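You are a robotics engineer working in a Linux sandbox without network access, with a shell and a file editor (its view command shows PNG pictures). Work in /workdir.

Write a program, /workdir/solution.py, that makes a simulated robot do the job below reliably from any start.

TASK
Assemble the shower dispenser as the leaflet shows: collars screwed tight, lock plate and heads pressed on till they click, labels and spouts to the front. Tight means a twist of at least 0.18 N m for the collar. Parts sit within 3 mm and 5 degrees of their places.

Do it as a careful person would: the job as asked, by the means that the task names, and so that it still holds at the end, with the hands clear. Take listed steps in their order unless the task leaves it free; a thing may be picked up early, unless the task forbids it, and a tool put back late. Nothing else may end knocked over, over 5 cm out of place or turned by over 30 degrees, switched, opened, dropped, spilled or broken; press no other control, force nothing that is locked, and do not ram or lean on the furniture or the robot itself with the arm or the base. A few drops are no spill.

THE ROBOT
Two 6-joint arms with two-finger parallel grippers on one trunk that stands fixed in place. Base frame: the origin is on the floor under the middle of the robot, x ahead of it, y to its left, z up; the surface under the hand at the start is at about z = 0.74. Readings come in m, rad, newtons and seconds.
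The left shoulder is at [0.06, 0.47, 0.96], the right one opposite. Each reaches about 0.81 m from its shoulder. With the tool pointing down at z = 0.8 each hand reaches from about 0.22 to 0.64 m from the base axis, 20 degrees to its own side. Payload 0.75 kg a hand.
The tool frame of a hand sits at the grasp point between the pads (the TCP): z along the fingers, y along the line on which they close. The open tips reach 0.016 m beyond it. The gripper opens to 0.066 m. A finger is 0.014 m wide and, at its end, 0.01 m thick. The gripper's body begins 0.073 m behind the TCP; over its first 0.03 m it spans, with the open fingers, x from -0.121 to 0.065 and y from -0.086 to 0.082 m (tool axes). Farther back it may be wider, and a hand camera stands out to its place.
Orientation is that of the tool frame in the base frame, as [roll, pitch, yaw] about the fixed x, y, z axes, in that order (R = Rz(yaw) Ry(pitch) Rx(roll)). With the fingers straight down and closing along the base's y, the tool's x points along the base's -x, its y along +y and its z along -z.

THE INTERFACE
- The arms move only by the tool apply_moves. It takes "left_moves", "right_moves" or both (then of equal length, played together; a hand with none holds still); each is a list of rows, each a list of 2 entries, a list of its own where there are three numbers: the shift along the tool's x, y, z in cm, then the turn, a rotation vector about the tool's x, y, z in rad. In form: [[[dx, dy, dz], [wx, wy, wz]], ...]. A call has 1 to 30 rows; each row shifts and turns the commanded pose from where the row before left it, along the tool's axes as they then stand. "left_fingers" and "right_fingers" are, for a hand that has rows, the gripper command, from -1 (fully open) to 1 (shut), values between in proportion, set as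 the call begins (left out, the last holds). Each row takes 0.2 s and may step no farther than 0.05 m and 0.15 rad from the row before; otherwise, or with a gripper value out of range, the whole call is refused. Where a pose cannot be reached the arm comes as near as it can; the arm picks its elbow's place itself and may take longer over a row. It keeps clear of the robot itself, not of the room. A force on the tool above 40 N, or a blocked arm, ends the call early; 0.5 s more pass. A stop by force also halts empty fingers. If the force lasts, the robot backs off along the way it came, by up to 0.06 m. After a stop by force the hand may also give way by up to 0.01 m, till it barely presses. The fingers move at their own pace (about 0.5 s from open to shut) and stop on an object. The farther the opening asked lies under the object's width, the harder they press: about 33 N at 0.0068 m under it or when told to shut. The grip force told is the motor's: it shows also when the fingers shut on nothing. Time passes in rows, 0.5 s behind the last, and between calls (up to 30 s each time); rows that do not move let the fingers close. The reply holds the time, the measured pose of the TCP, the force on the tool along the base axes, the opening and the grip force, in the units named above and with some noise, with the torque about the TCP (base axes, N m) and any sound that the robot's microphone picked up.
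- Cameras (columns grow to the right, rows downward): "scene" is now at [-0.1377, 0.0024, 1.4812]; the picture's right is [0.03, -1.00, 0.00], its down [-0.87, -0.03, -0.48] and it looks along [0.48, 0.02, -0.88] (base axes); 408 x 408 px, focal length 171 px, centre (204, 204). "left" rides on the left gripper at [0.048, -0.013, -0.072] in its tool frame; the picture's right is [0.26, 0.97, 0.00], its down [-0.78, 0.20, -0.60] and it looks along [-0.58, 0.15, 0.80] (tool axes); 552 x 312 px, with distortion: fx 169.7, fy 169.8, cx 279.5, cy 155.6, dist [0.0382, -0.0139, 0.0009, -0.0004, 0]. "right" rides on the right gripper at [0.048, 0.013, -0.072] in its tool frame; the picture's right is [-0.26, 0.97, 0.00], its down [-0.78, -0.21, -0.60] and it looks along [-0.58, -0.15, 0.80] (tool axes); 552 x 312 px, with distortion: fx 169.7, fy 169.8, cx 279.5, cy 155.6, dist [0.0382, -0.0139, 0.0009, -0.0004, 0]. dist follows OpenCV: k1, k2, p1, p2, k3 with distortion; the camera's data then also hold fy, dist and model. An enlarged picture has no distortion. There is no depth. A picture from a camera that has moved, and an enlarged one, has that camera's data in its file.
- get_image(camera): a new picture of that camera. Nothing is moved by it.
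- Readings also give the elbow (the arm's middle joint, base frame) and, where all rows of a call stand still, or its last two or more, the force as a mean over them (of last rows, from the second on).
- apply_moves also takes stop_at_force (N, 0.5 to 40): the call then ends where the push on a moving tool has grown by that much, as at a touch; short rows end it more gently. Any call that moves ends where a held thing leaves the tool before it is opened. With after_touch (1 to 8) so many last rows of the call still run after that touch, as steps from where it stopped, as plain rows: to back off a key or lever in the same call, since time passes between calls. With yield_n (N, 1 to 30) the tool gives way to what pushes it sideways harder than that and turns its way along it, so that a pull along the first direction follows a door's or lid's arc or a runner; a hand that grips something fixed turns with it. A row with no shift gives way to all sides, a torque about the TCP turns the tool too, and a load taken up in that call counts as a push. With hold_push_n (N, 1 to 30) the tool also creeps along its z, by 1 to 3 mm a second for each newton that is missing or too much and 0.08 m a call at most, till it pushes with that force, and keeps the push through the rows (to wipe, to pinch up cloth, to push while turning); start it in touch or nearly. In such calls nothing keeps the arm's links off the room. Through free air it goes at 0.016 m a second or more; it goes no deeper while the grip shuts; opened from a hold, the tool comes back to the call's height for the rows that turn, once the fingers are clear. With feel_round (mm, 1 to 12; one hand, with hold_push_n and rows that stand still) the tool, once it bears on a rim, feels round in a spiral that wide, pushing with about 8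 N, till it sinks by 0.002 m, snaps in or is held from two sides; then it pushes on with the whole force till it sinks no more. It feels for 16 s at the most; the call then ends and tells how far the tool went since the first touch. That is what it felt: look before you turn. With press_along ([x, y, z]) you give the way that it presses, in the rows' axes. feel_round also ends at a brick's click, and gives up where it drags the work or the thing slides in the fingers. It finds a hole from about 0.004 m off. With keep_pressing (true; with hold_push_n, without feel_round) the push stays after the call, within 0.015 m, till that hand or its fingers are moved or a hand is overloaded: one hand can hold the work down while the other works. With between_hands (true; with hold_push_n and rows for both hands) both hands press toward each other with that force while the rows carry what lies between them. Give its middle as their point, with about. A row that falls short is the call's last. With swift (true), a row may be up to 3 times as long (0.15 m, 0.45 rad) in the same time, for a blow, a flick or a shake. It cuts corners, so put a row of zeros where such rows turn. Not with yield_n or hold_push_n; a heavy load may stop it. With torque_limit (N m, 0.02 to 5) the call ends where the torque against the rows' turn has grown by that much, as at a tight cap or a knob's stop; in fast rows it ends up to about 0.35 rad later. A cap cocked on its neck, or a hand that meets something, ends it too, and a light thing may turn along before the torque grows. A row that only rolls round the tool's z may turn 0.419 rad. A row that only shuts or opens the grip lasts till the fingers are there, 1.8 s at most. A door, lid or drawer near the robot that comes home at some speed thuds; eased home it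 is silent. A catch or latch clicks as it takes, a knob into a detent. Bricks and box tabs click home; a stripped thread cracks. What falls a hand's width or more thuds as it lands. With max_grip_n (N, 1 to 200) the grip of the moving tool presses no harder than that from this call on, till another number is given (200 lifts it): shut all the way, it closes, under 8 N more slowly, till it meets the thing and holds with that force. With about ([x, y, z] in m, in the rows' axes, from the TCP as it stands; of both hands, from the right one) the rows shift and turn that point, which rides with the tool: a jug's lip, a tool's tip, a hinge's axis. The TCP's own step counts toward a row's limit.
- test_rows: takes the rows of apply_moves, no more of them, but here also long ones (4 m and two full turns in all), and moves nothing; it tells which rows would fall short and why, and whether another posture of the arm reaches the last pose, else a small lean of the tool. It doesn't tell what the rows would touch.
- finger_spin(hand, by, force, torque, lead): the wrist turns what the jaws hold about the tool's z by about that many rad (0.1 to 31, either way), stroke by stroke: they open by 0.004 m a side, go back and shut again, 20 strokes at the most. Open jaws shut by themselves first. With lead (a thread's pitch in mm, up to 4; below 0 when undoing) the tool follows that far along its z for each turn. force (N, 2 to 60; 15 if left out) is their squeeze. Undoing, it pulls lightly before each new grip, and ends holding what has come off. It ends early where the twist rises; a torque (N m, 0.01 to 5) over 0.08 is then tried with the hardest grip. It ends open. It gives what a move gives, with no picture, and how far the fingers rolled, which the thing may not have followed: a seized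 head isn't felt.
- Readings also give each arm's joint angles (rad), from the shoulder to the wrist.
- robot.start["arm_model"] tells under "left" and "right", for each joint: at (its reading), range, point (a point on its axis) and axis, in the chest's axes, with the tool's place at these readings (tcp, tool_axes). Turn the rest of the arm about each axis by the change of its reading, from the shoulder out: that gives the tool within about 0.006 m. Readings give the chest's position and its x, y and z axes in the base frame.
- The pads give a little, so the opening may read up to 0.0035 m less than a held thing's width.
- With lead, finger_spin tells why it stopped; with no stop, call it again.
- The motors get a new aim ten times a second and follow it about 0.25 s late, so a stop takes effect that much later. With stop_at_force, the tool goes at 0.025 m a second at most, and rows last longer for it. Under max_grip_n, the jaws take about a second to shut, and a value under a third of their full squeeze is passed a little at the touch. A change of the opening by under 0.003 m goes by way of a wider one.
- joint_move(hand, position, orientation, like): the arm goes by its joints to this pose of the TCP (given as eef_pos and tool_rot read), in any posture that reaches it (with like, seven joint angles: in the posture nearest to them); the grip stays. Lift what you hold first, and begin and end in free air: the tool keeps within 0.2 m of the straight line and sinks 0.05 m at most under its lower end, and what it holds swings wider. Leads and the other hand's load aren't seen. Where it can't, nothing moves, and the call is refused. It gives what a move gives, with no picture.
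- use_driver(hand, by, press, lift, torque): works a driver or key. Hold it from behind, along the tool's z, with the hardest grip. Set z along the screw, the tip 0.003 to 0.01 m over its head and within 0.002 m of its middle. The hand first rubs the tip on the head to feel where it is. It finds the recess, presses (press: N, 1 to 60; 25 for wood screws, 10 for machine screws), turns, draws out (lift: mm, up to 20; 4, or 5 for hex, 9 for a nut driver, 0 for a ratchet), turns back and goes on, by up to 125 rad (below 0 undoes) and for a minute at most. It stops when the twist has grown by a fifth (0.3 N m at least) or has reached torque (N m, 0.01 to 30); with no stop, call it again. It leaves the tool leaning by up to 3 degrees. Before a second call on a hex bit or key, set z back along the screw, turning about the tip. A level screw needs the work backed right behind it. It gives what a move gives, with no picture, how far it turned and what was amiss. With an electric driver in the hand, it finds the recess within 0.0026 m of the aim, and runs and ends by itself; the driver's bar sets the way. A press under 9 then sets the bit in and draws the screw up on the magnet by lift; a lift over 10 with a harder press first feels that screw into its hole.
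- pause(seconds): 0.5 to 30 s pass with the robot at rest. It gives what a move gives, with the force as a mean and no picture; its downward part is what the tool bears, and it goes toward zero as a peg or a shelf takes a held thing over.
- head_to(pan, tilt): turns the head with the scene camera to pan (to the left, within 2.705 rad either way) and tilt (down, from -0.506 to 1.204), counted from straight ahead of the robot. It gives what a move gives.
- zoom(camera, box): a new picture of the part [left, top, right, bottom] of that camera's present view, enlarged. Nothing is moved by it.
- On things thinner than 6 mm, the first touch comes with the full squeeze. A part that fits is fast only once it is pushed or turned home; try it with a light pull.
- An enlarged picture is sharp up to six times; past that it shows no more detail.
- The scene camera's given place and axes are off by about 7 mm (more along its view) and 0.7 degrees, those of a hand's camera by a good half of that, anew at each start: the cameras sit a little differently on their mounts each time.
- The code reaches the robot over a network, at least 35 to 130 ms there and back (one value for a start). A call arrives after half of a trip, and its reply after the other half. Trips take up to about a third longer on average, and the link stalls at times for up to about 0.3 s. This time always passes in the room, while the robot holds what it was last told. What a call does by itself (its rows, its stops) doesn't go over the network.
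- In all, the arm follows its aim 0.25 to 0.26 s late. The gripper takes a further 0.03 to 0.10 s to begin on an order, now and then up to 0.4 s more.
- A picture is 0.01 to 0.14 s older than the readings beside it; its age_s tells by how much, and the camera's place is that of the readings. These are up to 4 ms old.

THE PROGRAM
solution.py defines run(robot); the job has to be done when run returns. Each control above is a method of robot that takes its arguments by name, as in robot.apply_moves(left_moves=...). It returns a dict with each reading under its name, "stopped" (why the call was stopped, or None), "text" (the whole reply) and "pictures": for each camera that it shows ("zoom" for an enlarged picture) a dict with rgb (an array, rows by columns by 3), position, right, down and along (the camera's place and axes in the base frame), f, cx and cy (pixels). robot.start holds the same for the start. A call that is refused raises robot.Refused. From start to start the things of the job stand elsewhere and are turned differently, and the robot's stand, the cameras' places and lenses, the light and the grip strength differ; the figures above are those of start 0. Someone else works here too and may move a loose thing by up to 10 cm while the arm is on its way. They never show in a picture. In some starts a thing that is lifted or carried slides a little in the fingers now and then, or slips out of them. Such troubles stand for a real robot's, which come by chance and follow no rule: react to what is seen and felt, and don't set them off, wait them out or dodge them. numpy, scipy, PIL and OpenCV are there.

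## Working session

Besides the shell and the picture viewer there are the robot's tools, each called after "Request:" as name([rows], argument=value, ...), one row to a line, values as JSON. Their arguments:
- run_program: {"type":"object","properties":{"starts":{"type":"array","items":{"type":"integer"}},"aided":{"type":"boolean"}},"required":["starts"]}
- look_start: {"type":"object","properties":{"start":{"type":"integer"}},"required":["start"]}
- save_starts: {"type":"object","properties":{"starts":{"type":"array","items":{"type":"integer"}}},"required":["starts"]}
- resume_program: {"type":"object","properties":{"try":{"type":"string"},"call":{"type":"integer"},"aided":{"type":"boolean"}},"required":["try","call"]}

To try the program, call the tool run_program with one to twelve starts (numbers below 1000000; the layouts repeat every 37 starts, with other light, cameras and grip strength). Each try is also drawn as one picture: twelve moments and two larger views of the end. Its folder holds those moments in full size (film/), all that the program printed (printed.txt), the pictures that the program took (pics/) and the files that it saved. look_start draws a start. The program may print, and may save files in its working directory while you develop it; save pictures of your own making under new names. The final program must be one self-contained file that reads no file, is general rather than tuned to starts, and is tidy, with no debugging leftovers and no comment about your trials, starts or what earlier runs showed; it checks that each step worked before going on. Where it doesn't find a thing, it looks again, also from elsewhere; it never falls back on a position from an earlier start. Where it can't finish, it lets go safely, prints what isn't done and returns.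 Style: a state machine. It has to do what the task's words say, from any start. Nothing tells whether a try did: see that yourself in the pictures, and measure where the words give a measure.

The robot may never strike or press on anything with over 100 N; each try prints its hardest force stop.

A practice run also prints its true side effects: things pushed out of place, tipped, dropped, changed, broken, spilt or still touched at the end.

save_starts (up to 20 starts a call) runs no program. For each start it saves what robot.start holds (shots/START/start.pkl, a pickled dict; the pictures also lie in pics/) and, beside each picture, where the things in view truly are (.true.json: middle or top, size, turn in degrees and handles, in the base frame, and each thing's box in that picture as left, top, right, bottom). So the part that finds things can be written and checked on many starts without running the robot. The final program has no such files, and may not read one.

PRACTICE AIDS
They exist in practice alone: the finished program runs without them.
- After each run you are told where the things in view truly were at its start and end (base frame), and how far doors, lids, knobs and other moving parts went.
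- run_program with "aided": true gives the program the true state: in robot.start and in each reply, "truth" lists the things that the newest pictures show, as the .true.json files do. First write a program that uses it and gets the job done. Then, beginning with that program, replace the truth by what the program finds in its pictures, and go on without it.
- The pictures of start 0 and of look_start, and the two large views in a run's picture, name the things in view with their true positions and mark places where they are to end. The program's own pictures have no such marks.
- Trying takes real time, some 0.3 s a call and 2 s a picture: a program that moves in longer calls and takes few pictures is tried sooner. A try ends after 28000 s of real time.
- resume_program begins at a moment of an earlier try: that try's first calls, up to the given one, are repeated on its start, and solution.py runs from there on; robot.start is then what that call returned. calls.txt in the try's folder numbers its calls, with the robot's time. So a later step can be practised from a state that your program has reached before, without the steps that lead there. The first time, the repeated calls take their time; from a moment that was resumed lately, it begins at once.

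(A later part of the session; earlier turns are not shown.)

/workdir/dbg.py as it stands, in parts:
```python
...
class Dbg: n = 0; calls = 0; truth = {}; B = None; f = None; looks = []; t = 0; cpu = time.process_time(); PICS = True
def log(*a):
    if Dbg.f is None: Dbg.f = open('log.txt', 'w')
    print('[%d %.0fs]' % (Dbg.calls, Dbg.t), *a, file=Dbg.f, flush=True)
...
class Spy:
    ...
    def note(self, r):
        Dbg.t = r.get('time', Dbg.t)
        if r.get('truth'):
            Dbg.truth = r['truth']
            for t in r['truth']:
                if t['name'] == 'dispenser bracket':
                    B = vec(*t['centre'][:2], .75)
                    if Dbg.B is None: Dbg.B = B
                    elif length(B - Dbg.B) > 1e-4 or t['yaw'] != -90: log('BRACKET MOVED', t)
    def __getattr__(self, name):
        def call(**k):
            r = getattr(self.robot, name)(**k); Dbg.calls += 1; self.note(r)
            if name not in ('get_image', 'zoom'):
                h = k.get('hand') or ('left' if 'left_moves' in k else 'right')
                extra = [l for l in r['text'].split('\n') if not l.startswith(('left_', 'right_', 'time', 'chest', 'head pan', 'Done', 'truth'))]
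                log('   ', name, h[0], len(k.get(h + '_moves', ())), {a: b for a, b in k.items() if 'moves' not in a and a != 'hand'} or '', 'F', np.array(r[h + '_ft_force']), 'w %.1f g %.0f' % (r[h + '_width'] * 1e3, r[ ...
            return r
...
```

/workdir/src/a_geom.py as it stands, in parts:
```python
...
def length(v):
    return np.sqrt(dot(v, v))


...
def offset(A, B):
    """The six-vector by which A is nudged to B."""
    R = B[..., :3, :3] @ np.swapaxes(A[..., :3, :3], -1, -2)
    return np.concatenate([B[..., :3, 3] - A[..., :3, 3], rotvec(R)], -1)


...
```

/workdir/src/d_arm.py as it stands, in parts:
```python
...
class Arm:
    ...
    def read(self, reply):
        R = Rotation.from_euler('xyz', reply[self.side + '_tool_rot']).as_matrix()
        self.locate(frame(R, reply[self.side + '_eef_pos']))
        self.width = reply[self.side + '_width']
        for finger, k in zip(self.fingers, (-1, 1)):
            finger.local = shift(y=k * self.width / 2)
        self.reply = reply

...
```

```bash
cd /workdir && wc -l src/* dbg.py; sed -i "s/'Done', 'truth'))/'Done', 'truth', 'left joints', 'right joints'))/" dbg.py; sed 's/\(left\|right\) joints allow.*//' runs/015_start1/log.txt | grep -v "apply_moves . [0-9]*  F" | sed -n '16,200p' | cut -c1-230
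```

```text
  240 src/a_geom.py
  245 src/b_view.py
   46 src/c_arm.py
  161 src/d_arm.py
  117 src/e_models.py
  257 src/f_things.py
  195 src/g_world.py
  262 src/h_plan.py
  118 src/i_skills.py
   96 dbg.py
 1737 total
[14 11s]        True True head cr 0.73 c[ 146.1 -215.    22.5] yaw -0.5 lean 1.4 TRUE c[ 146. -215.   22.] yaw 0.0 tilt 0 err [0.1 0.  0.5] 
[14 11s]        True True head cr 0.71 c[ 146.2 -275.    22.4] yaw -0.4 lean 1.1 TRUE c[ 146. -275.   22.] yaw 0.0 tilt 0 err [ 0.2 -0.   0.4] 
[14 11s] view green bottle 1 right
[15 35s]     apply_moves r 30 {'right_fingers': -1.0} F [-9.3 -0.1 -4. ] w 66.1 g 0  
[16 42s]     apply_moves r 30 {'right_fingers': -1.0} F [-8.6 -7.6 -0.8] w 66.1 g 0  
[19 42s] LOOK 1 right  tool [  46.5 -119.   218.5] moved [-24.7   3.6  -4.4  -0.7   1.9  -1.3] board 0.60 535
[22 50s] LOOK 2 right  tool [ 73.1  28.6 153.1] moved [ 2.9  1.2  0.2  1.   0.1 -0. ] board 0.75 466
[22 50s]        green bottle cr 0.84 c[-15.1 170.2  54.8] yaw 34.3 lean 1.1 TRUE c[-16. 172.  53.] yaw -144.0 tilt 0 err [ 0.9 -1.8  1.8] 
[22 50s] [-2. -1.  0.  0.]
[22 50s] view green bottle 2 left
[26 77s]     apply_moves l 30 {'left_fingers': -1.0} F [-9.4 -0.5 -5.8] w 66.1 g 0  
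[27 84s]     apply_moves l 30 {'left_fingers': -1.0} F [-13.6   9.   -5.1] w 66.1 g 0  
[28 87s]     apply_moves l 15 {'left_fingers': -1.0} F [-2.1  3.4  1.6] w 66.1 g 0  
[31 87s] LOOK 3 left  tool [ 44.  134.5 215. ] moved [-24.7  15.   -4.1  -0.3   2.4   1.8] board 0.73 553
[35 97s] LOOK 4 left  tool [ 54.6 220.8 139.3] moved [-1.1 -2.2  0.6 -3.3  0.2  1.2] board 0.72 356
[35 97s]        green bottle cr 0.91 c[-16.1 172.4  54.1] yaw 35.4 lean 0.2 TRUE c[-16. 172.  53.] yaw -144.0 tilt 0 err [-0.1  0.4  1.1] 
[35 97s] [-2. -1.  1.  0.]
[35 97s] green bottle cr 0.91 c[-16.1 172.4  54.1] yaw -144.6 lean 0.2 TRUE c[-16. 172.  53.] yaw -144.0 tilt 0 err [-0.1  0.4  1.1]
[35 97s] view blue bottle 2 left
[38 104s] LOOK 5 left  tool [177.8 160.2 187.3] moved [ 1.1  2.4  0.8  0.   0.1 -0. ] board 0.79 624
[38 104s]        blue bottle cr 0.86 c[ 95.  136.2  54.2] yaw -9.9 lean 0.1 TRUE c[ 95. 136.  53.] yaw 170.0 tilt 0 err [0.  0.2 1.2] 
[38 104s] [-4. -1.  0.  0.]
[38 104s] view blue bottle 2 left
[41 108s] LOOK 6 left  tool [165.8 183.3 197.6] moved [-0.1 -1.1  2.2 -0.4 -0.3 -0.5] board 0.71 529
[41 108s]        blue bottle cr 0.80 c[ 95.6 136.8  54.4] yaw -10.1 lean 0.6 TRUE c[ 95. 136.  53.] yaw 170.0 tilt 0 err [0.6 0.8 1.4] 
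[41 108s] [-4. -1.  0.  0.]
[41 108s] view blue bottle 2 left
[44 113s] LOOK 7 left  tool [206.1 156.1 201.9] moved [ 0.8  0.2 -0.4  0.1 -0.   0. ] board 0.74 600
[44 113s]        blue bottle cr 0.85 c[ 95.  136.3  54. ] yaw -9.8 lean 0.1 TRUE c[ 95. 136.  53.] yaw 170.0 tilt 0 err [0.  0.3 1. ] 
[44 113s] [-4. -1.  1.  0.]
[44 113s] blue bottle cr 0.85 c[ 95.  136.3  54. ] yaw 170.2 lean 0.1 TRUE c[ 95. 136.  53.] yaw 170.0 tilt 0 err [0.  0.3 1. ]
[44 113s] view orange bottle 1 right
[52 154s] LOOK 8 right  tool [-94.1 136.  121.9] moved [ 2.9  0.5 -3.1 -0.7 -0.3 -0.1] board 0.78 395
[52 154s]        orange bottle cr 0.93 c[-77.8 292.3  54.3] yaw 12.0 lean 0.3 TRUE c[-78. 292.  53.] yaw 102.0 tilt 0 err [0.2 0.3 1.3] 
[52 154s] [-2.  1.  0.  0.]
[52 154s] orange bottle cr 0.93 c[-77.8 292.3  54.3] yaw 102.0 lean 0.3 TRUE c[-78. 292.  53.] yaw 102.0 tilt 0 err [0.2 0.3 1.3]
[52 154s] MOVE cost 0.15 left green bottle final from [-15.5 172.5  69.5] z [-0.1  0.1 -1. ] x [-0.6  0.8  0.2] to [ 0. 64. 76.] z [-0.  -0.2 -1. ] x [-0.  -1.   0.2] w 50.0
[56 182s]     apply_moves l 30 {'left_fingers': -1.0} F [-8.6 -0.2 -4.5] w 66.1 g 0  
[57 188s]     apply_moves l 30 {'left_fingers': -1.0} F [-9.7  7.4 -1.5] w 66.1 g 0  
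[58 192s]     apply_moves l 14 {'left_fingers': -1.0} F [ 1.6 -2.   4.5] w 66.1 g 0  
[60 192s] LOOK 9 left  tool [ -8.3 169.1 124.3] moved [-0.   1.1 -0.8  0.2  0.1  0.2] board 0.76 469
[60 192s]        green bottle cr 0.70 c[-15.7 172.1  53.4] yaw -144.4 lean 0.8 TRUE c[-16. 172.  53.] yaw -144.0 tilt 0 err [0.3 0.1 0.4] 
[61 193s]   settle True [-0.4 -5.1  9.4 -2.2  0.2  0.3] -> [-0.4 -1.3  3.4 -0.6 -0.4 -0.3]
[62 195s]   glide True [ -5.8   5.2 -46.9  -0.6  -0.4  -0.3] -> [-1.6  1.1 -3.6  0.5  0.4  0. ]
[64 195s] LOOK 10 left  tool [-12.3 169.8  86.4] moved [ 0.2  0.3 -0.6  0.1 -0.2  0.2] board 0.75 309
[64 195s]        green bottle cr 0.74 c[-16.1 172.4  54.2] yaw -144.9 lean 0.1 TRUE c[-16. 172.  53.] yaw -144.0 tilt 0 err [-0.1  0.4  1.2] 
[65 196s]   settle True [-2.5  0.7 -2.2  1.1  0.2 -0.6] -> [ 0.5  0.7  0.7 -0.  -0.2 -0. ]
[66 197s]   glide True [ -0.9   2.7 -13.1  -0.   -0.2  -0. ] -> [ 0.6 -0.3 -0.8  0.3  0.1 -0. ]
[66 197s]   settle True [ 0.6 -0.3 -0.8  0.3  0.1 -0. ] -> [ 0.6 -0.3 -0.8  0.3  0.1 -0. ]
[67 199s]     apply_moves l 4 {'max_grip_n': 200, 'left_fingers': 1.0} F [-2.7  2.9  3.7] w 49.6 g 26  
[68 201s]   glide True [ 0.  0. 30.  0.  0.  0.] -> [ 0.5 -0.1  2.6 -0.3 -0.2  0.1]
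[71 211s]   glide True [ 0.7  0.2 -2.3 -0.3 -0.1  0.1] -> [ 0.5 -0.   1.9 -0.1 -0.   0.1]
[73 211s] LOOK 11 left  tool [  0.9  61.8 120.8] moved [ 1.4 -1.3 -1.3  0.2  0.1 -0.1] board 0.76 275
[73 211s]        green bottle cr 0.91 c[  0.6  62.8 104.3] yaw 0.0 lean 0.7 TRUE c[  1.  62. 103.] yaw 0.0 tilt 0 err [-0.4  0.8  1.3] inhand [-13.1   0.4  69.   10.   -0.2 -56.4]
[74 212s]   settle True [-0.3  0.7  3.4 -0.5 -0.4 -0. ] -> [-0.2 -0.2  1.2  0.  -0.2  0. ]
[76 212s] LOOK 12 left  tool [  0.3  62.8 123.1] moved [-0.2 -0.6  0.1  0.   0.   0. ] board 0.75 272
[76 212s]        green bottle cr 0.90 c[  0.1  63.6 106.7] yaw -0.1 lean 0.4 TRUE c[  0.  63. 105.] yaw 0.0 tilt 0 err [0.1 0.6 1.7] inhand [-13.1   0.6  69.   10.1  -0.4 -56.4]
[77 214s]   glide True [ -0.2   0.4 -16.9  -0.   -0.4   0.1] -> [-1.3 -1.  -1.   0.2 -0.1 -0. ]
[79 214s] LOOK 13 left  tool [  1.5  63.  107. ] moved [ 0.1 -1.3 -0.2  0.2 -0.1  0.3] board 0.69 264
[79 214s]        green bottle cr 0.87 c[ 1.4 63.6 90.6] yaw -0.3 lean 0.3 TRUE c[ 2. 64. 89.] yaw 1.0 tilt 0 err [-0.6 -0.4  1.6] inhand [-12.6   0.6  69.1   9.7  -0.4 -56.5]
[83 218s]   settle True [-1.4  0.7 -0.8  0.3  0.   0.3] -> [-0.3  0.   0.9  0.   0.1 -0.1]
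[85 218s] LOOK 14 left  tool [  0.2  62.8 105. ] moved [-0.2 -0.5 -0.2  0.1 -0.   0. ] board 0.72 262
[85 218s]        green bottle cr 0.87 c[-0.  63.7 88.7] yaw 0.5 lean 0.4 TRUE c[ 0. 64. 87.] yaw 1.0 tilt 1 err [-0.  -0.3  1.7] inhand [-13.1   0.8  68.9  10.1  -0.5 -56.4]
[85 218s] CHECKPOINT over
[86 220s]   glide True [ 0.   0.4 -9.9 -0.4 -0.  -0.5] -> [-0.4 -0.2 -4.9  0.2 -0.1  0.1]
[88 220s] LOOK 15 left  tool [ 0.6 63.  99.7] moved [ 0.1 -0.5 -0.3  0.  -0.1 -0. ] board 0.71 278
[88 220s]        green bottle cr 0.81 c[ 0.5 63.6 83.4] yaw -0.1 lean 0.6 TRUE c[ 1. 64. 82.] yaw 0.0 tilt 1 err [-0.5 -0.4  1.4] inhand [-12.7   0.5  69.    9.8  -0.3 -56.5]
[89 222s] BRACKET MOVED {'name': 'dispenser bracket', 'centre': [0.345, -0.061, 0.806], 'size': [0.24, 0.07, 0.112], 'yaw': -90.0, 'tilt': 0, 'foot_top_z': [0.75, 0.862]}
[89 222s]   glide True [ -0.5   0.3 -15.6   0.5   0.2   0.1] -> [ -0.8   0.8 -15.2   1.2   0.4   0.4]
[90 222s] BRACKET MOVED {'name': 'dispenser bracket', 'centre': [0.345, -0.061, 0.806], 'size': [0.24, 0.07, 0.112], 'yaw': -90.0, 'tilt': 0, 'foot_top_z': [0.75, 0.862]}
[91 222s] BRACKET MOVED {'name': 'dispenser bracket', 'centre': [0.345, -0.061, 0.806], 'size': [0.24, 0.07, 0.112], 'yaw': -90.0, 'tilt': 0, 'foot_top_z': [0.75, 0.862]}
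[91 222s] LOOK 16 left  tool [ 0.5 62.5 99.2] moved [-0.4 -0.  -0.2  0.  -0.3 -0.1] board 0.70 282
[91 222s]        green bottle cr 0.85 c[ 0.5 63.4 82.8] yaw -0.3 lean 0.7 TRUE c[ 0. 63. 75.] yaw 0.0 tilt 0 err [0.5 0.4 7.8] inhand [-13.9   0.6  68.7  10.6  -0.3 -56.3]
[92 224s] BRACKET MOVED {'name': 'dispenser bracket', 'centre': [0.345, -0.061, 0.806], 'size': [0.24, 0.07, 0.112], 'yaw': -90.0, 'tilt': 0, 'foot_top_z': [0.75, 0.862]}
[92 224s]   glide True [ -0.3   0.5 -24.    0.4   0.6   0.3] -> [ 0.6 -0.7 -3.1  0.5 -0.1 -0.1]
[93 224s] BRACKET MOVED {'name': 'dispenser bracket', 'centre': [0.345, -0.061, 0.806], 'size': [0.24, 0.07, 0.112], 'yaw': -90.0, 'tilt': 0, 'foot_top_z': [0.75, 0.862]}
[94 224s] BRACKET MOVED {'name': 'dispenser bracket', 'centre': [0.345, -0.061, 0.806], 'size': [0.24, 0.07, 0.112], 'yaw': -90.0, 'tilt': 0, 'foot_top_z': [0.75, 0.862]}
[94 224s] LOOK 17 left  tool [ 0.1 63.  78.4] moved [ 0.6 -0.7  0.1  0.  -0.1 -0.1] board 0.67 294
[94 224s]        green bottle cr 0.83 c[-0.1 64.1 62.1] yaw -0.0 lean 0.3 TRUE c[ 0. 63. 61.] yaw 1.0 tilt 0 err [-0.1  1.1  1.1] inhand [-14.5   0.9  68.5  11.   -0.6 -56.2]
[95 226s] BRACKET MOVED {'name': 'dispenser bracket', 'centre': [0.345, -0.061, 0.806], 'size': [0.24, 0.07, 0.112], 'yaw': -90.0, 'tilt': 0, 'foot_top_z': [0.75, 0.862]}
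[95 226s]     apply_moves l 3 {'left_fingers': -1.0} F [-1.1  1.1  3.8] w 65.3 g 0  
[96 228s] BRACKET MOVED {'name': 'dispenser bracket', 'centre': [0.345, -0.061, 0.806], 'size': [0.24, 0.07, 0.112], 'yaw': -90.0, 'tilt': 0, 'foot_top_z': [0.75, 0.862]}
[96 228s]   glide True [-0.1 12.4 63.8  0.   0.   0. ] -> [ 0.1 -2.1 -2.9  0.2 -0.2 -0.1]
[97 228s] BRACKET MOVED {'name': 'dispenser bracket', 'centre': [0.345, -0.061, 0.806], 'size': [0.24, 0.07, 0.112], 'yaw': -90.0, 'tilt': 0, 'foot_top_z': [0.75, 0.862]}
[98 228s] BRACKET MOVED {'name': 'dispenser bracket', 'centre': [0.345, -0.061, 0.806], 'size': [0.24, 0.07, 0.112], 'yaw': -90.0, 'tilt': 0, 'foot_top_z': [0.75, 0.862]}
[98 228s] LOOK 18 left  tool [ -0.7  77.9 142.2] moved [-0.5 -0.9  0.3 -0.1  0.  -0.1] board 0.74 317
[98 228s]        green bottle cr 0.74 c[ 0.1 63.8 62.1] yaw 0.1 lean 0.7 TRUE c[ 0. 63. 61.] yaw 1.0 tilt 0 err [0.1 0.8 1.1] 
[98 228s] MOVE cost 1.22 left blue bottle final from [ 95.6 135.9  69.9] z [ 0.   0.2 -1. ] x [0.2 1.  0.2] to [ 0.  0. 76.] z [-0.  -0.2 -1. ] x [-0.  -1.   0.2] w 50.0
[99 236s] BRACKET MOVED {'name': 'dispenser bracket', 'centre': [0.345, -0.061, 0.806], 'size': [0.24, 0.07, 0.112], 'yaw': -90.0, 'tilt': 0, 'foot_top_z': [0.75, 0.862]}
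[99 236s]     apply_moves l 30 {'left_fingers': -1.0} F [-11.3  15.4  -5.3] w 65.3 g 0  
[100 241s] BRACKET MOVED {'name': 'dispenser bracket', 'centre': [0.345, -0.061, 0.806], 'size': [0.24, 0.07, 0.112], 'yaw': -90.0, 'tilt': 0, 'foot_top_z': [0.75, 0.862]}
[100 241s]     apply_moves l 22 {'left_fingers': -1.0} F [-13.1  18.2  -1.6] w 65.3 g 0  
[101 241s] BRACKET MOVED {'name': 'dispenser bracket', 'centre': [0.345, -0.061, 0.806], 'size': [0.24, 0.07, 0.112], 'yaw': -90.0, 'tilt': 0, 'foot_top_z': [0.75, 0.862]}
[102 241s] BRACKET MOVED {'name': 'dispenser bracket', 'centre': [0.345, -0.061, 0.806], 'size': [0.24, 0.07, 0.112], 'yaw': -90.0, 'tilt': 0, 'foot_top_z': [0.75, 0.862]}
[102 241s] LOOK 19 left  tool [ 92.4 126.1 132.9] moved [ 0.6  0.9 -0.6  0.1  0.  -0. ] board 0.79 441
[102 241s]        blue bottle cr 0.65 c[ 94.8 135.9  53.3] yaw 170.1 lean 0.8 TRUE c[ 95. 136.  53.] yaw 170.0 tilt 0 err [-0.2 -0.1  0.3] 
[102 241s]   settle True [ 1.4 -0.9  0.7  0.   0.5  0.3] -> [ 1.4 -0.9  0.7  0.   0.5  0.3]
[103 244s] BRACKET MOVED {'name': 'dispenser bracket', 'centre': [0.345, -0.061, 0.806], 'size': [0.24, 0.07, 0.112], 'yaw': -90.0, 'tilt': 0, 'foot_top_z': [0.75, 0.862]}
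[103 244s]   glide True [  2.3   7.5 -49.5   0.    0.5   0.3] -> [-0.5  1.4 -1.1 -0.  -0.1  0.1]
[104 244s] BRACKET MOVED {'name': 'dispenser bracket', 'centre': [0.345, -0.061, 0.806], 'size': [0.24, 0.07, 0.112], 'yaw': -90.0, 'tilt': 0, 'foot_top_z': [0.75, 0.862]}
[105 244s] BRACKET MOVED {'name': 'dispenser bracket', 'centre': [0.345, -0.061, 0.806], 'size': [0.24, 0.07, 0.112], 'yaw': -90.0, 'tilt': 0, 'foot_top_z': [0.75, 0.862]}
[105 244s] LOOK 20 left  tool [ 96.2 133.   84.2] moved [ 1.   0.7 -0.3  0.1  0.   0. ] board 0.78 373
[105 244s]        blue bottle cr 0.76 c[ 94.8 136.1  54. ] yaw 170.0 lean 0.4 TRUE c[ 95. 136.  53.] yaw 170.0 tilt 0 err [-0.2  0.1  1. ] 
[106 245s] BRACKET MOVED {'name': 'dispenser bracket', 'centre': [0.345, -0.061, 0.806], 'size': [0.24, 0.07, 0.112], 'yaw': -90.0, 'tilt': 0, 'foot_top_z': [0.75, 0.862]}
[106 245s]   settle True [-1.6  0.7 -0.2  0.1 -0.4 -0.1] -> [ 0.8 -0.2  2.8 -0.2 -0.2 -0.1]
[107 246s] BRACKET MOVED {'name': 'dispenser bracket', 'centre': [0.345, -0.061, 0.806], 'size': [0.24, 0.07, 0.112], 'yaw': -90.0, 'tilt': 0, 'foot_top_z': [0.75, 0.862]}
[107 246s]   glide True [  1.1   2.1 -11.   -0.2  -0.2  -0.1] -> [ 0.2  0.3 -0.4  0.2  0.1  0. ]
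[107 246s]   settle True [ 0.2  0.3 -0.4  0.2  0.1  0. ] -> [ 0.2  0.3 -0.4  0.2  0.1  0. ]
[108 248s] BRACKET MOVED {'name': 'dispenser bracket', 'centre': [0.345, -0.061, 0.806], 'size': [0.24, 0.07, 0.112], 'yaw': -90.0, 'tilt': 0, 'foot_top_z': [0.75, 0.862]}
[108 248s]     apply_moves l 4 {'max_grip_n': 200, 'left_fingers': 1.0} F [-6.8  8.5  2.2] w 49.6 g 26  
[109 249s] BRACKET MOVED {'name': 'dispenser bracket', 'centre': [0.345, -0.061, 0.806], 'size': [0.24, 0.07, 0.112], 'yaw': -90.0, 'tilt': 0, 'foot_top_z': [0.75, 0.862]}
[109 249s]   glide True [ 0.  0. 30.  0.  0.  0.] -> [ 0.2 -0.8  1.2 -0.1  0.2 -0.1]
[110 256s] BRACKET MOVED {'name': 'dispenser bracket', 'centre': [0.345, -0.061, 0.806], 'size': [0.24, 0.07, 0.112], 'yaw': -90.0, 'tilt': 0, 'foot_top_z': [0.75, 0.862]}
[111 261s] BRACKET MOVED {'name': 'dispenser bracket', 'centre': [0.345, -0.061, 0.806], 'size': [0.24, 0.07, 0.112], 'yaw': -90.0, 'tilt': 0, 'foot_top_z': [0.75, 0.862]}
[112 262s] BRACKET MOVED {'name': 'dispenser bracket', 'centre': [0.345, -0.061, 0.806], 'size': [0.24, 0.07, 0.112], 'yaw': -90.0, 'tilt': 0, 'foot_top_z': [0.75, 0.862]}
[112 262s]   glide True [ 0.1 -0.1 -1.3 -0.2  0.  -0.3] -> [ 0.4 -0.7  1.  -0.2 -0.2  0.2]
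[113 262s] BRACKET MOVED {'name': 'dispenser bracket', 'centre': [0.345, -0.061, 0.806], 'size': [0.24, 0.07, 0.112], 'yaw': -90.0, 'tilt': 0, 'foot_top_z': [0.75, 0.862]}
[114 262s] BRACKET MOVED {'name': 'dispenser bracket', 'centre': [0.345, -0.061, 0.806], 'size': [0.24, 0.07, 0.112], 'yaw': -90.0, 'tilt': 0, 'foot_top_z': [0.75, 0.862]}
[114 262s] LOOK 21 left  tool [ -0.6   0.5 122.9] moved [-0.4 -0.3 -0.5  0.1 -0.  -0.2] board 0.79 295
[114 262s]        blue bottle cr 0.88 c[ -0.9   0.7 106.6] yaw -0.6 lean 0.7 TRUE c[  0.   0. 106.] yaw 0.0 tilt 0 err [-0.9  0.7  0.6] inhand [-12.2   0.5  69.    9.9  -0.3 -56.4]
[115 263s] BRACKET MOVED {'name': 'dispenser bracket', 'centre': [0.345, -0.061, 0.806], 'size': [0.24, 0.07, 0.112], 'yaw': -90.0, 'tilt': 0, 'foot_top_z': [0.75, 0.862]}
[116 264s] BRACKET MOVED {'name': 'dispenser bracket', 'centre': [0.345, -0.061, 0.806], 'size': [0.24, 0.07, 0.112], 'yaw': -90.0, 'tilt': 0, 'foot_top_z': [0.75, 0.862]}
[117 264s] BRACKET MOVED {'name': 'dispenser bracket', 'centre': [0.345, -0.061, 0.806], 'size': [0.24, 0.07, 0.112], 'yaw': -90.0, 'tilt': 0, 'foot_top_z': [0.75, 0.862]}
[118 265s] BRACKET MOVED {'name': 'dispenser bracket', 'centre': [0.345, -0.061, 0.806], 'size': [0.24, 0.07, 0.112], 'yaw': -90.0, 'tilt': 0, 'foot_top_z': [0.75, 0.862]}
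[119 266s] BRACKET MOVED {'name': 'dispenser bracket', 'centre': [0.345, -0.061, 0.806], 'size': [0.24, 0.07, 0.112], 'yaw': -90.0, 'tilt': 0, 'foot_top_z': [0.75, 0.862]}
[120 267s] BRACKET MOVED {'name': 'dispenser bracket', 'centre': [0.345, -0.061, 0.806], 'size': [0.24, 0.07, 0.112], 'yaw': -90.0, 'tilt': 0, 'foot_top_z': [0.75, 0.862]}
[121 268s] BRACKET MOVED {'name': 'dispenser bracket', 'centre': [0.345, -0.061, 0.806], 'size': [0.24, 0.07, 0.112], 'yaw': -90.0, 'tilt': 0, 'foot_top_z': [0.75, 0.862]}
[122 268s] BRACKET MOVED {'name': 'dispenser bracket', 'centre': [0.345, -0.061, 0.806], 'size': [0.24, 0.07, 0.112], 'yaw': -90.0, 'tilt': 0, 'foot_top_z': [0.75, 0.862]}
[122 268s]   settle False [ 1.5 -1.1  1.2 -0.4 -0.6  0.6] -> [-0.5 -0.8  1.5 -0.3  0.1  0.1]
[123 268s] BRACKET MOVED {'name': 'dispenser bracket', 'centre': [0.345, -0.061, 0.806], 'size': [0.24, 0.07, 0.112], 'yaw': -90.0, 'tilt': 0, 'foot_top_z': [0.75, 0.862]}
[124 268s] BRACKET MOVED {'name': 'dispenser bracket', 'centre': [0.345, -0.061, 0.806], 'size': [0.24, 0.07, 0.112], 'yaw': -90.0, 'tilt': 0, 'foot_top_z': [0.75, 0.862]}
[124 268s] LOOK 22 left  tool [  0.4  -0.4 122.4] moved [-0.1 -0.7 -0.3  0.1 -0.1 -0.1] board 0.77 293
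[124 268s]        blue bottle cr 0.87 c[  0.2  -0.2 106.1] yaw -0.2 lean 0.4 TRUE c[  1.  -1. 105.] yaw 0.0 tilt 0 err [-0.8  0.8  1.1] inhand [-12.3   0.8  69.   10.   -0.5 -56.4]
[125 270s] BRACKET MOVED {'name': 'dispenser bracket', 'centre': [0.345, -0.061, 0.806], 'size': [0.24, 0.07, 0.112], 'yaw': -90.0, 'tilt': 0, 'foot_top_z': [0.75, 0.862]}
[125 270s]   glide True [ -0.2   0.3 -16.3  -0.4   0.1   0.1] -> [ 0.5  0.8 -1.7  0.1 -0.1 -0. ]
[126 270s] BRACKET MOVED {'name': 'dispenser bracket', 'centre': [0.345, -0.061, 0.806], 'size': [0.24, 0.07, 0.112], 'yaw': -90.0, 'tilt': 0, 'foot_top_z': [0.75, 0.862]}
[127 270s] BRACKET MOVED {'name': 'dispenser bracket', 'centre': [0.345, -0.061, 0.806], 'size': [0.24, 0.07, 0.112], 'yaw': -90.0, 'tilt': 0, 'foot_top_z': [0.75, 0.862]}
[127 270s] LOOK 23 left  tool [  0.2  -1.2 107.9] moved [ 0.5 -0.4  0.1  0.   0.   0.1] board 0.77 268
[127 270s]        blue bottle cr 0.84 c[-0.1 -1.2 91.6] yaw 0.1 lean 0.2 TRUE c[ 0. -2. 90.] yaw 0.0 tilt 0 err [-0.1  0.8  1.6] inhand [-12.2   0.9  69.    9.9  -0.5 -56.4]
[128 272s] BRACKET MOVED {'name': 'dispenser bracket', 'centre': [0.345, -0.061, 0.806], 'size': [0.24, 0.07, 0.112], 'yaw': -90.0, 'tilt': 0, 'foot_top_z': [0.75, 0.862]}
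[129 272s] BRACKET MOVED {'name': 'dispenser bracket', 'centre': [0.345, -0.061, 0.806], 'size': [0.24, 0.07, 0.112], 'yaw': -90.0, 'tilt': 0, 'foot_top_z': [0.75, 0.862]}
[130 273s] BRACKET MOVED {'name': 'dispenser bracket', 'centre': [0.345, -0.061, 0.806], 'size': [0.24, 0.07, 0.112], 'yaw': -90.0, 'tilt': 0, 'foot_top_z': [0.75, 0.862]}
[131 274s] BRACKET MOVED {'name': 'dispenser bracket', 'centre': [0.345, -0.061, 0.806], 'size': [0.24, 0.07, 0.112], 'yaw': -90.0, 'tilt': 0, 'foot_top_z': [0.75, 0.862]}
[132 275s] BRACKET MOVED {'name': 'dispenser bracket', 'centre': [0.345, -0.061, 0.806], 'size': [0.24, 0.07, 0.112], 'yaw': -90.0, 'tilt': 0, 'foot_top_z': [0.75, 0.862]}
[133 276s] BRACKET MOVED {'name': 'dispenser bracket', 'centre': [0.345, -0.061, 0.806], 'size': [0.24, 0.07, 0.112], 'yaw': -90.0, 'tilt': 0, 'foot_top_z': [0.75, 0.862]}
[134 276s] BRACKET MOVED {'name': 'dispenser bracket', 'centre': [0.345, -0.061, 0.806], 'size': [0.24, 0.07, 0.112], 'yaw': -90.0, 'tilt': 0, 'foot_top_z': [0.75, 0.862]}
[135 277s] BRACKET MOVED {'name': 'dispenser bracket', 'centre': [0.345, -0.061, 0.806], 'size': [0.24, 0.07, 0.112], 'yaw': -90.0, 'tilt': 0, 'foot_top_z': [0.75, 0.862]}
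[135 277s]   settle False [ 0.3  1.3 -1.8  0.1 -0.2 -0.1] -> [ 1.  -0.8  0.7 -0.2 -0.2  0.3]
[136 277s] BRACKET MOVED {'name': 'dispenser bracket', 'centre': [0.345, -0.061, 0.806], 'size': [0.24, 0.07, 0.112], 'yaw': -90.0, 'tilt': 0, 'foot_top_z': [0.75, 0.862]}
[137 277s] BRACKET MOVED {'name': 'dispenser bracket', 'centre': [0.345, -0.061, 0.806], 'size': [0.24, 0.07, 0.112], 'yaw': -90.0, 'tilt': 0, 'foot_top_z': [0.75, 0.862]}
[137 277s] LOOK 24 left  tool [ -0.5  -0.1 105.1] moved [-0.  -0.6 -0.3  0.1 -0.1 -0.1] board 0.79 294
[137 277s]        blue bottle cr 0.85 c[-0.8  0.  88.8] yaw -0.3 lean 0.4 TRUE c[ 0. -1. 87.] yaw 0.0 tilt 0 err [-0.8  1.   1.8] inhand [-12.3   1.   68.9  10.   -0.6 -56.4]
[138 278s] BRACKET MOVED {'name': 'dispenser bracket', 'centre': [0.345, -0.061, 0.806], 'size': [0.24, 0.07, 0.112], 'yaw': -90.0, 'tilt': 0, 'foot_top_z': [0.75, 0.862]}
[139 279s] BRACKET MOVED {'name': 'dispenser bracket', 'centre': [0.345, -0.061, 0.806], 'size': [0.24, 0.07, 0.112], 'yaw': -90.0, 'tilt': 0, 'foot_top_z': [0.75, 0.862]}
[140 280s] BRACKET MOVED {'name': 'dispenser bracket', 'centre': [0.345, -0.061, 0.806], 'size': [0.24, 0.07, 0.112], 'yaw': -90.0, 'tilt': 0, 'foot_top_z': [0.75, 0.862]}
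[140 280s]   settle True [ 1.  -0.3  1.  -0.3 -0.2  0.3] -> [ 0.4 -0.1 -0.6  0.1  0.   0.1]
[141 280s] BRACKET MOVED {'name': 'dispenser bracket', 'centre': [0.345, -0.061, 0.806], 'size': [0.24, 0.07, 0.112], 'yaw': -90.0, 'tilt': 0, 'foot_top_z': [0.75, 0.862]}
[142 280s] BRACKET MOVED {'name': 'dispenser bracket', 'centre': [0.345, -0.061, 0.806], 'size': [0.24, 0.07, 0.112], 'yaw': -90.0, 'tilt': 0, 'foot_top_z': [0.75, 0.862]}
[142 280s] LOOK 25 left  tool [ -0.1  -0.7 106.5] moved [ 0.2 -0.7 -0.1 -0.  -0.  -0. ] board 0.77 293
[142 280s]        blue bottle cr 0.72 c[-0.2 -0.8 90.2] yaw -0.5 lean 0.7 TRUE c[ 0. -1. 89.] yaw 0.0 tilt 1 err [-0.2  0.2  1.2] inhand [-11.6   0.6  69.1   9.5  -0.4 -56.5]
[143 281s] BRACKET MOVED {'name': 'dispenser bracket', 'centre': [0.345, -0.061, 0.806], 'size': [0.24, 0.07, 0.112], 'yaw': -90.0, 'tilt': 0, 'foot_top_z': [0.75, 0.862]}
[144 282s] BRACKET MOVED {'name': 'dispenser bracket', 'centre': [0.345, -0.061, 0.806], 'size': [0.24, 0.07, 0.112], 'yaw': -90.0, 'tilt': 0, 'foot_top_z': [0.75, 0.862]}
[145 283s] BRACKET MOVED {'name': 'dispenser bracket', 'centre': [0.345, -0.061, 0.806], 'size': [0.24, 0.07, 0.112], 'yaw': -90.0, 'tilt': 0, 'foot_top_z': [0.75, 0.862]}
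[146 284s] BRACKET MOVED {'name': 'dispenser bracket', 'centre': [0.345, -0.061, 0.806], 'size': [0.24, 0.07, 0.112], 'yaw': -90.0, 'tilt': 0, 'foot_top_z': [0.75, 0.862]}
[147 284s] BRACKET MOVED {'name': 'dispenser bracket', 'centre': [0.345, -0.061, 0.806], 'size': [0.24, 0.07, 0.112], 'yaw': -90.0, 'tilt': 0, 'foot_top_z': [0.75, 0.862]}
[148 285s] BRACKET MOVED {'name': 'dispenser bracket', 'centre': [0.345, -0.061, 0.806], 'size': [0.24, 0.07, 0.112], 'yaw': -90.0, 'tilt': 0, 'foot_top_z': [0.75, 0.862]}
[149 286s] BRACKET MOVED {'name': 'dispenser bracket', 'centre': [0.345, -0.061, 0.806], 'size': [0.24, 0.07, 0.112], 'yaw': -90.0, 'tilt': 0, 'foot_top_z': [0.75, 0.862]}
[150 287s] BRACKET MOVED {'name': 'dispenser bracket', 'centre': [0.345, -0.061, 0.806], 'size': [0.24, 0.07, 0.112], 'yaw': -90.0, 'tilt': 0, 'foot_top_z': [0.75, 0.862]}
[150 287s]   settle False [-0.1  1.4 -0.4  0.6  0.3  0.5] -> [0.1 0.1 1.3 0.1 0.2 0.4]
[151 287s] BRACKET MOVED {'name': 'dispenser bracket', 'centre': [0.345, -0.061, 0.806], 'size': [0.24, 0.07, 0.112], 'yaw': -90.0, 'tilt': 0, 'foot_top_z': [0.75, 0.862]}
[152 287s] BRACKET MOVED {'name': 'dispenser bracket', 'centre': [0.345, -0.061, 0.806], 'size': [0.24, 0.07, 0.112], 'yaw': -90.0, 'tilt': 0, 'foot_top_z': [0.75, 0.862]}
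[152 287s] LOOK 26 left  tool [  0.1  -0.4 104.7] moved [ 0.1 -0.5 -0.   0.   0.  -0. ] board 0.75 266
[152 287s]        blue bottle cr 0.85 c[-0.2 -0.2 88.5] yaw -0.1 lean 0.5 TRUE c[ 0. -1. 87.] yaw 0.0 tilt 1 err [-0.2  0.8  1.5] inhand [-12.3   1.   68.9  10.   -0.6 -56.4]
[152 287s] CHECKPOINT over
[153 289s] BRACKET MOVED {'name': 'dispenser bracket', 'centre': [0.345, -0.061, 0.806], 'size': [0.24, 0.07, 0.112], 'yaw': -90.0, 'tilt': 0, 'foot_top_z': [0.75, 0.862]}
[153 289s]   glide True [ 0.2  0.3 -9.7 -0.5 -0.1  0.1] -> [-0.2 -0.5 -4.6  0.3 -0.1  0.1]
[154 289s] BRACKET MOVED {'name': 'dispenser bracket', 'centre': [0.345, -0.061, 0.806], 'size': [0.24, 0.07, 0.112], 'yaw': -90.0, 'tilt': 0, 'foot_top_z': [0.75, 0.862]}
[155 289s] BRACKET MOVED {'name': 'dispenser bracket', 'centre': [0.345, -0.061, 0.806], 'size': [0.24, 0.07, 0.112], 'yaw': -90.0, 'tilt': 0, 'foot_top_z': [0.75, 0.862]}
[155 289s] LOOK 27 left  tool [ 0.5 -0.3 99.7] moved [ 0.  -0.7  0.1  0.  -0.   0. ] board 0.76 270
[155 289s]        blue bottle cr 0.83 c[ 0.4 -0.4 83.6] yaw -0.2 lean 0.6 TRUE c[ 1. -1. 82.] yaw 0.0 tilt 1 err [-0.6  0.6  1.6] inhand [-11.9   0.7  68.9   9.8  -0.4 -56.5]
[156 290s] BRACKET MOVED {'name': 'dispenser bracket', 'centre': [0.345, -0.061, 0.806], 'size': [0.24, 0.07, 0.112], 'yaw': -90.0, 'tilt': 0, 'foot_top_z': [0.75, 0.862]}
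[156 290s]   glide True [ -0.3   0.3 -15.8   0.5   0.1   0.2] -> [ 0.3 -1.  -2.1  0.4  0.  -0. ]
[157 290s] BRACKET MOVED {'name': 'dispenser bracket', 'centre': [0.345, -0.061, 0.806], 'size': [0.24, 0.07, 0.112], 'yaw': -90.0, 'tilt': 0, 'foot_top_z': [0.75, 0.862]}
[158 290s] BRACKET MOVED {'name': 'dispenser bracket', 'centre': [0.345, -0.061, 0.806], 'size': [0.24, 0.07, 0.112], 'yaw': -90.0, 'tilt': 0, 'foot_top_z': [0.75, 0.862]}
[158 290s] LOOK 28 left  tool [-0.3  0.8 84.7] moved [-0.2 -0.2 -1.4  0.2 -0.   0. ] board 0.75 247
```

```bash
cd /workdir && python - <<'E'
s=open('dbg.py').read()
s=s.replace("elif length(B - Dbg.B) > 1e-4 or t['yaw'] != -90: log('BRACKET MOVED', t)","""elif Dbg.last != (t['centre'], t['yaw']): log('BRACKET', (B - Dbg.B) * 1e3, t['yaw'] + 90)
                    Dbg.last = t['centre'], t['yaw']""")
open('dbg.py','w').write(s)
E
cat > sheet.py <<'E'
import sys,cv2,numpy as np,glob
run=glob.glob(f'/workdir/runs/{sys.argv[1]}*')[0]
ims=[cv2.imread(f'{run}/L{int(n):03d}.jpg') for n in sys.argv[2:]]
w=max(i.shape[1] for i in ims)
cv2.imwrite('/workdir/v/a.png',np.vstack([np.pad(i,((0,0),(0,w-i.shape[1]),(0,0))) for i in ims]))
E
python sheet.py 015 10 14 18; cat runs/015_start1/pics/1[0-2]?_left.json | head -c 900; sed -n 60,64p runs/015_start1/calls.txt | cut -c1-300
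```

```text
{"position": [0.3515, -0.0361, 0.9371], "right": [-0.9762, -0.2169, -0.012], "down": [-0.199, 0.8709, 0.4494], "along": [-0.087, 0.441, -0.8932], "f": 169.7, "cx": 279.5, "cy": 155.6, "fy": 169.8, "dist": [0.0382, -0.0139, 0.0009, -0.0004, 0], "model": "radial", "age_s": 0.045}{"position": [0.3503, -0.0369, 0.9348], "right": [-0.9745, -0.2237, -0.0149], "down": [-0.2059, 0.8664, 0.4549], "along": [-0.0889, 0.4463, -0.8905], "f": 169.7, "cx": 279.5, "cy": 155.6, "fy": 169.8, "dist": [0.0382, -0.0139, 0.0009, -0.0004, 0], "model": "radial", "age_s": 0.042}{"position": [0.3504, -0.0362, 0.9302], "right": [-0.977, -0.2128, -0.0115], "down": [-0.1955, 0.8739, 0.4451], "along": [-0.0847, 0.4371, -0.8954], "f": 169.7, "cx": 279.5, "cy": 155.6, "fy": 169.8, "dist": [0.0382, -0.0139, 0.0009, -0.0004, 0], "model": "radial", "age_s": 0.027}{"position": [0.3502, -0.0363, 0.9302], "right": [-0.9777, 60 191.8 s zoom
61 193.0 s apply_moves
62 195.0 s apply_moves
63 195.0 s get_image
64 195.2 s zoom
```

View /workdir/v/a.png

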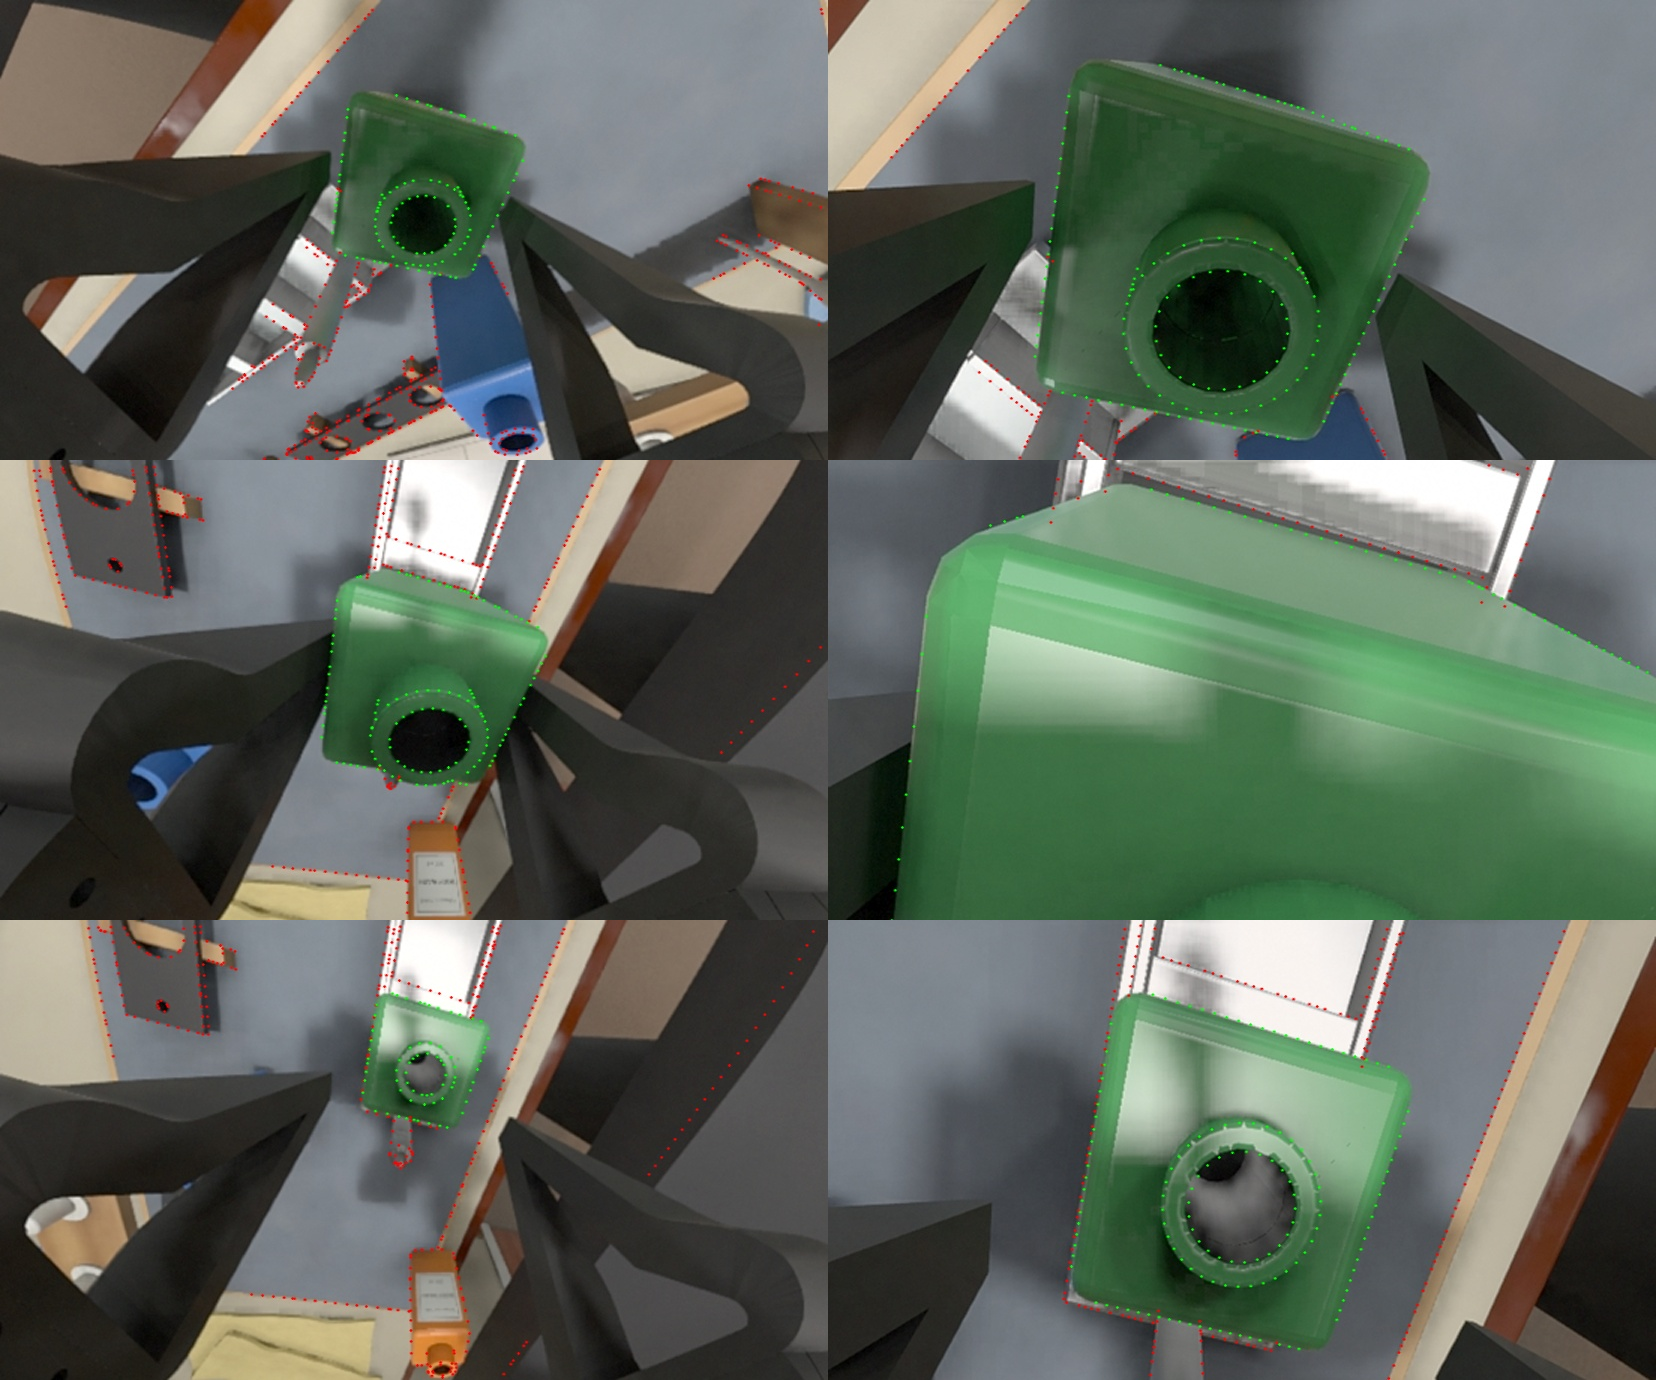

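```bash
cd /workdir && cat >> dev.py <<'E'
def load(run,n):
    d=pickle.load(open(glob.glob(f'/workdir/runs/{run}*')[0]+f'/L{n:03d}.pkl','rb')); return d
E
python - <<'E'
from dev import *
for n in list(range(1,12))+list(range(21,29)):
    d=load('015',n); k=['left','right'].index(d['side']); b,a=d['before']['arms'][k],d['after']['arms'][k]
    print(n,d['side'],offset(b['told'],a['told'])*U, offset(a['nominal'],a['cam'])*U, d['pics'][0]['age_s'])
E
```

```text
1 right [ 0.22  0.03 -0.29 -0.07 -0.13  0.08] [-1.42 -1.23  0.45 -0.35 -0.12  0.17] 0.027
2 right [ 0.3  -0.03 -0.17  0.04 -0.12 -0.02] [-1.42 -1.23  0.45 -0.35 -0.12  0.17] 0.035
3 left [ 0.28 -0.11 -0.27 -0.08 -0.17 -0.02] [-4.79  1.03  1.43  0.07 -0.39  0.05] 0.029
4 left [ 0.84 -0.18 -0.16  0.07 -0.04  0.03] [-4.79  1.03  1.43  0.07 -0.39  0.05] 0.035
5 left [ 0.95 -0.07 -0.38  0.01 -0.06 -0.06] [-4.79  1.03  1.43  0.07 -0.39  0.05] 0.02
6 left [ 0.97 -0.23 -0.12  0.05  0.01 -0.04] [-4.79  1.03  1.43  0.07 -0.39  0.05] 0.022
7 left [ 1.01 -0.16  0.02  0.1  -0.08  0.02] [-4.79  1.03  1.43  0.07 -0.39  0.05] 0.038
8 right [ 0.2  -0.43 -0.21 -0.06 -0.06  0.02] [-1.42 -1.23  0.45 -0.35 -0.12  0.17] 0.038
9 left [-0.03  0.69  0.28  0.08 -0.08  0.02] [-4.79  1.03  1.43  0.07 -0.39  0.05] 0.033
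10 left [ 0.32  0.26 -0.11  0.   -0.08  0.  ] [-4.79  1.03  1.43  0.07 -0.39  0.05] 0.014
11 left [ 0.01 -0.79 -0.22  0.06 -0.07 -0.01] [-4.79  1.03  1.43  0.07 -0.39  0.05] 0.042
21 left [-0.07 -0.84  0.19 -0.   -0.1  -0.03] [-4.79  1.03  1.43  0.07 -0.39  0.05] 0.034
22 left [-0.02 -0.38 -0.34  0.09 -0.06 -0.04] [-4.79  1.03  1.43  0.07 -0.39  0.05] 0.022
23 left [ 0.1  -0.53 -0.11  0.03 -0.04  0.05] [-4.79  1.03  1.43  0.07 -0.39  0.05] 0.035
24 left [ 0.08 -0.37 -0.34  0.03 -0.1  -0.07] [-4.79  1.03  1.43  0.07 -0.39  0.05] 0.021
25 left [ 0.15 -0.62  0.29  0.01 -0.03 -0.03] [-4.79  1.03  1.43  0.07 -0.39  0.05] 0.032
26 left [-0.   -0.24 -0.08  0.05 -0.01  0.01] [-4.79  1.03  1.43  0.07 -0.39  0.05] 0.045
27 left [-0.18 -0.74 -0.23  0.01 -0.01  0.02] [-4.79  1.03  1.43  0.07 -0.39  0.05] 0.032
28 left [-0.27 -0.63 -1.23  0.19 -0.03 -0.01] [-4.79  1.03  1.43  0.07 -0.39  0.05] 0.042
```

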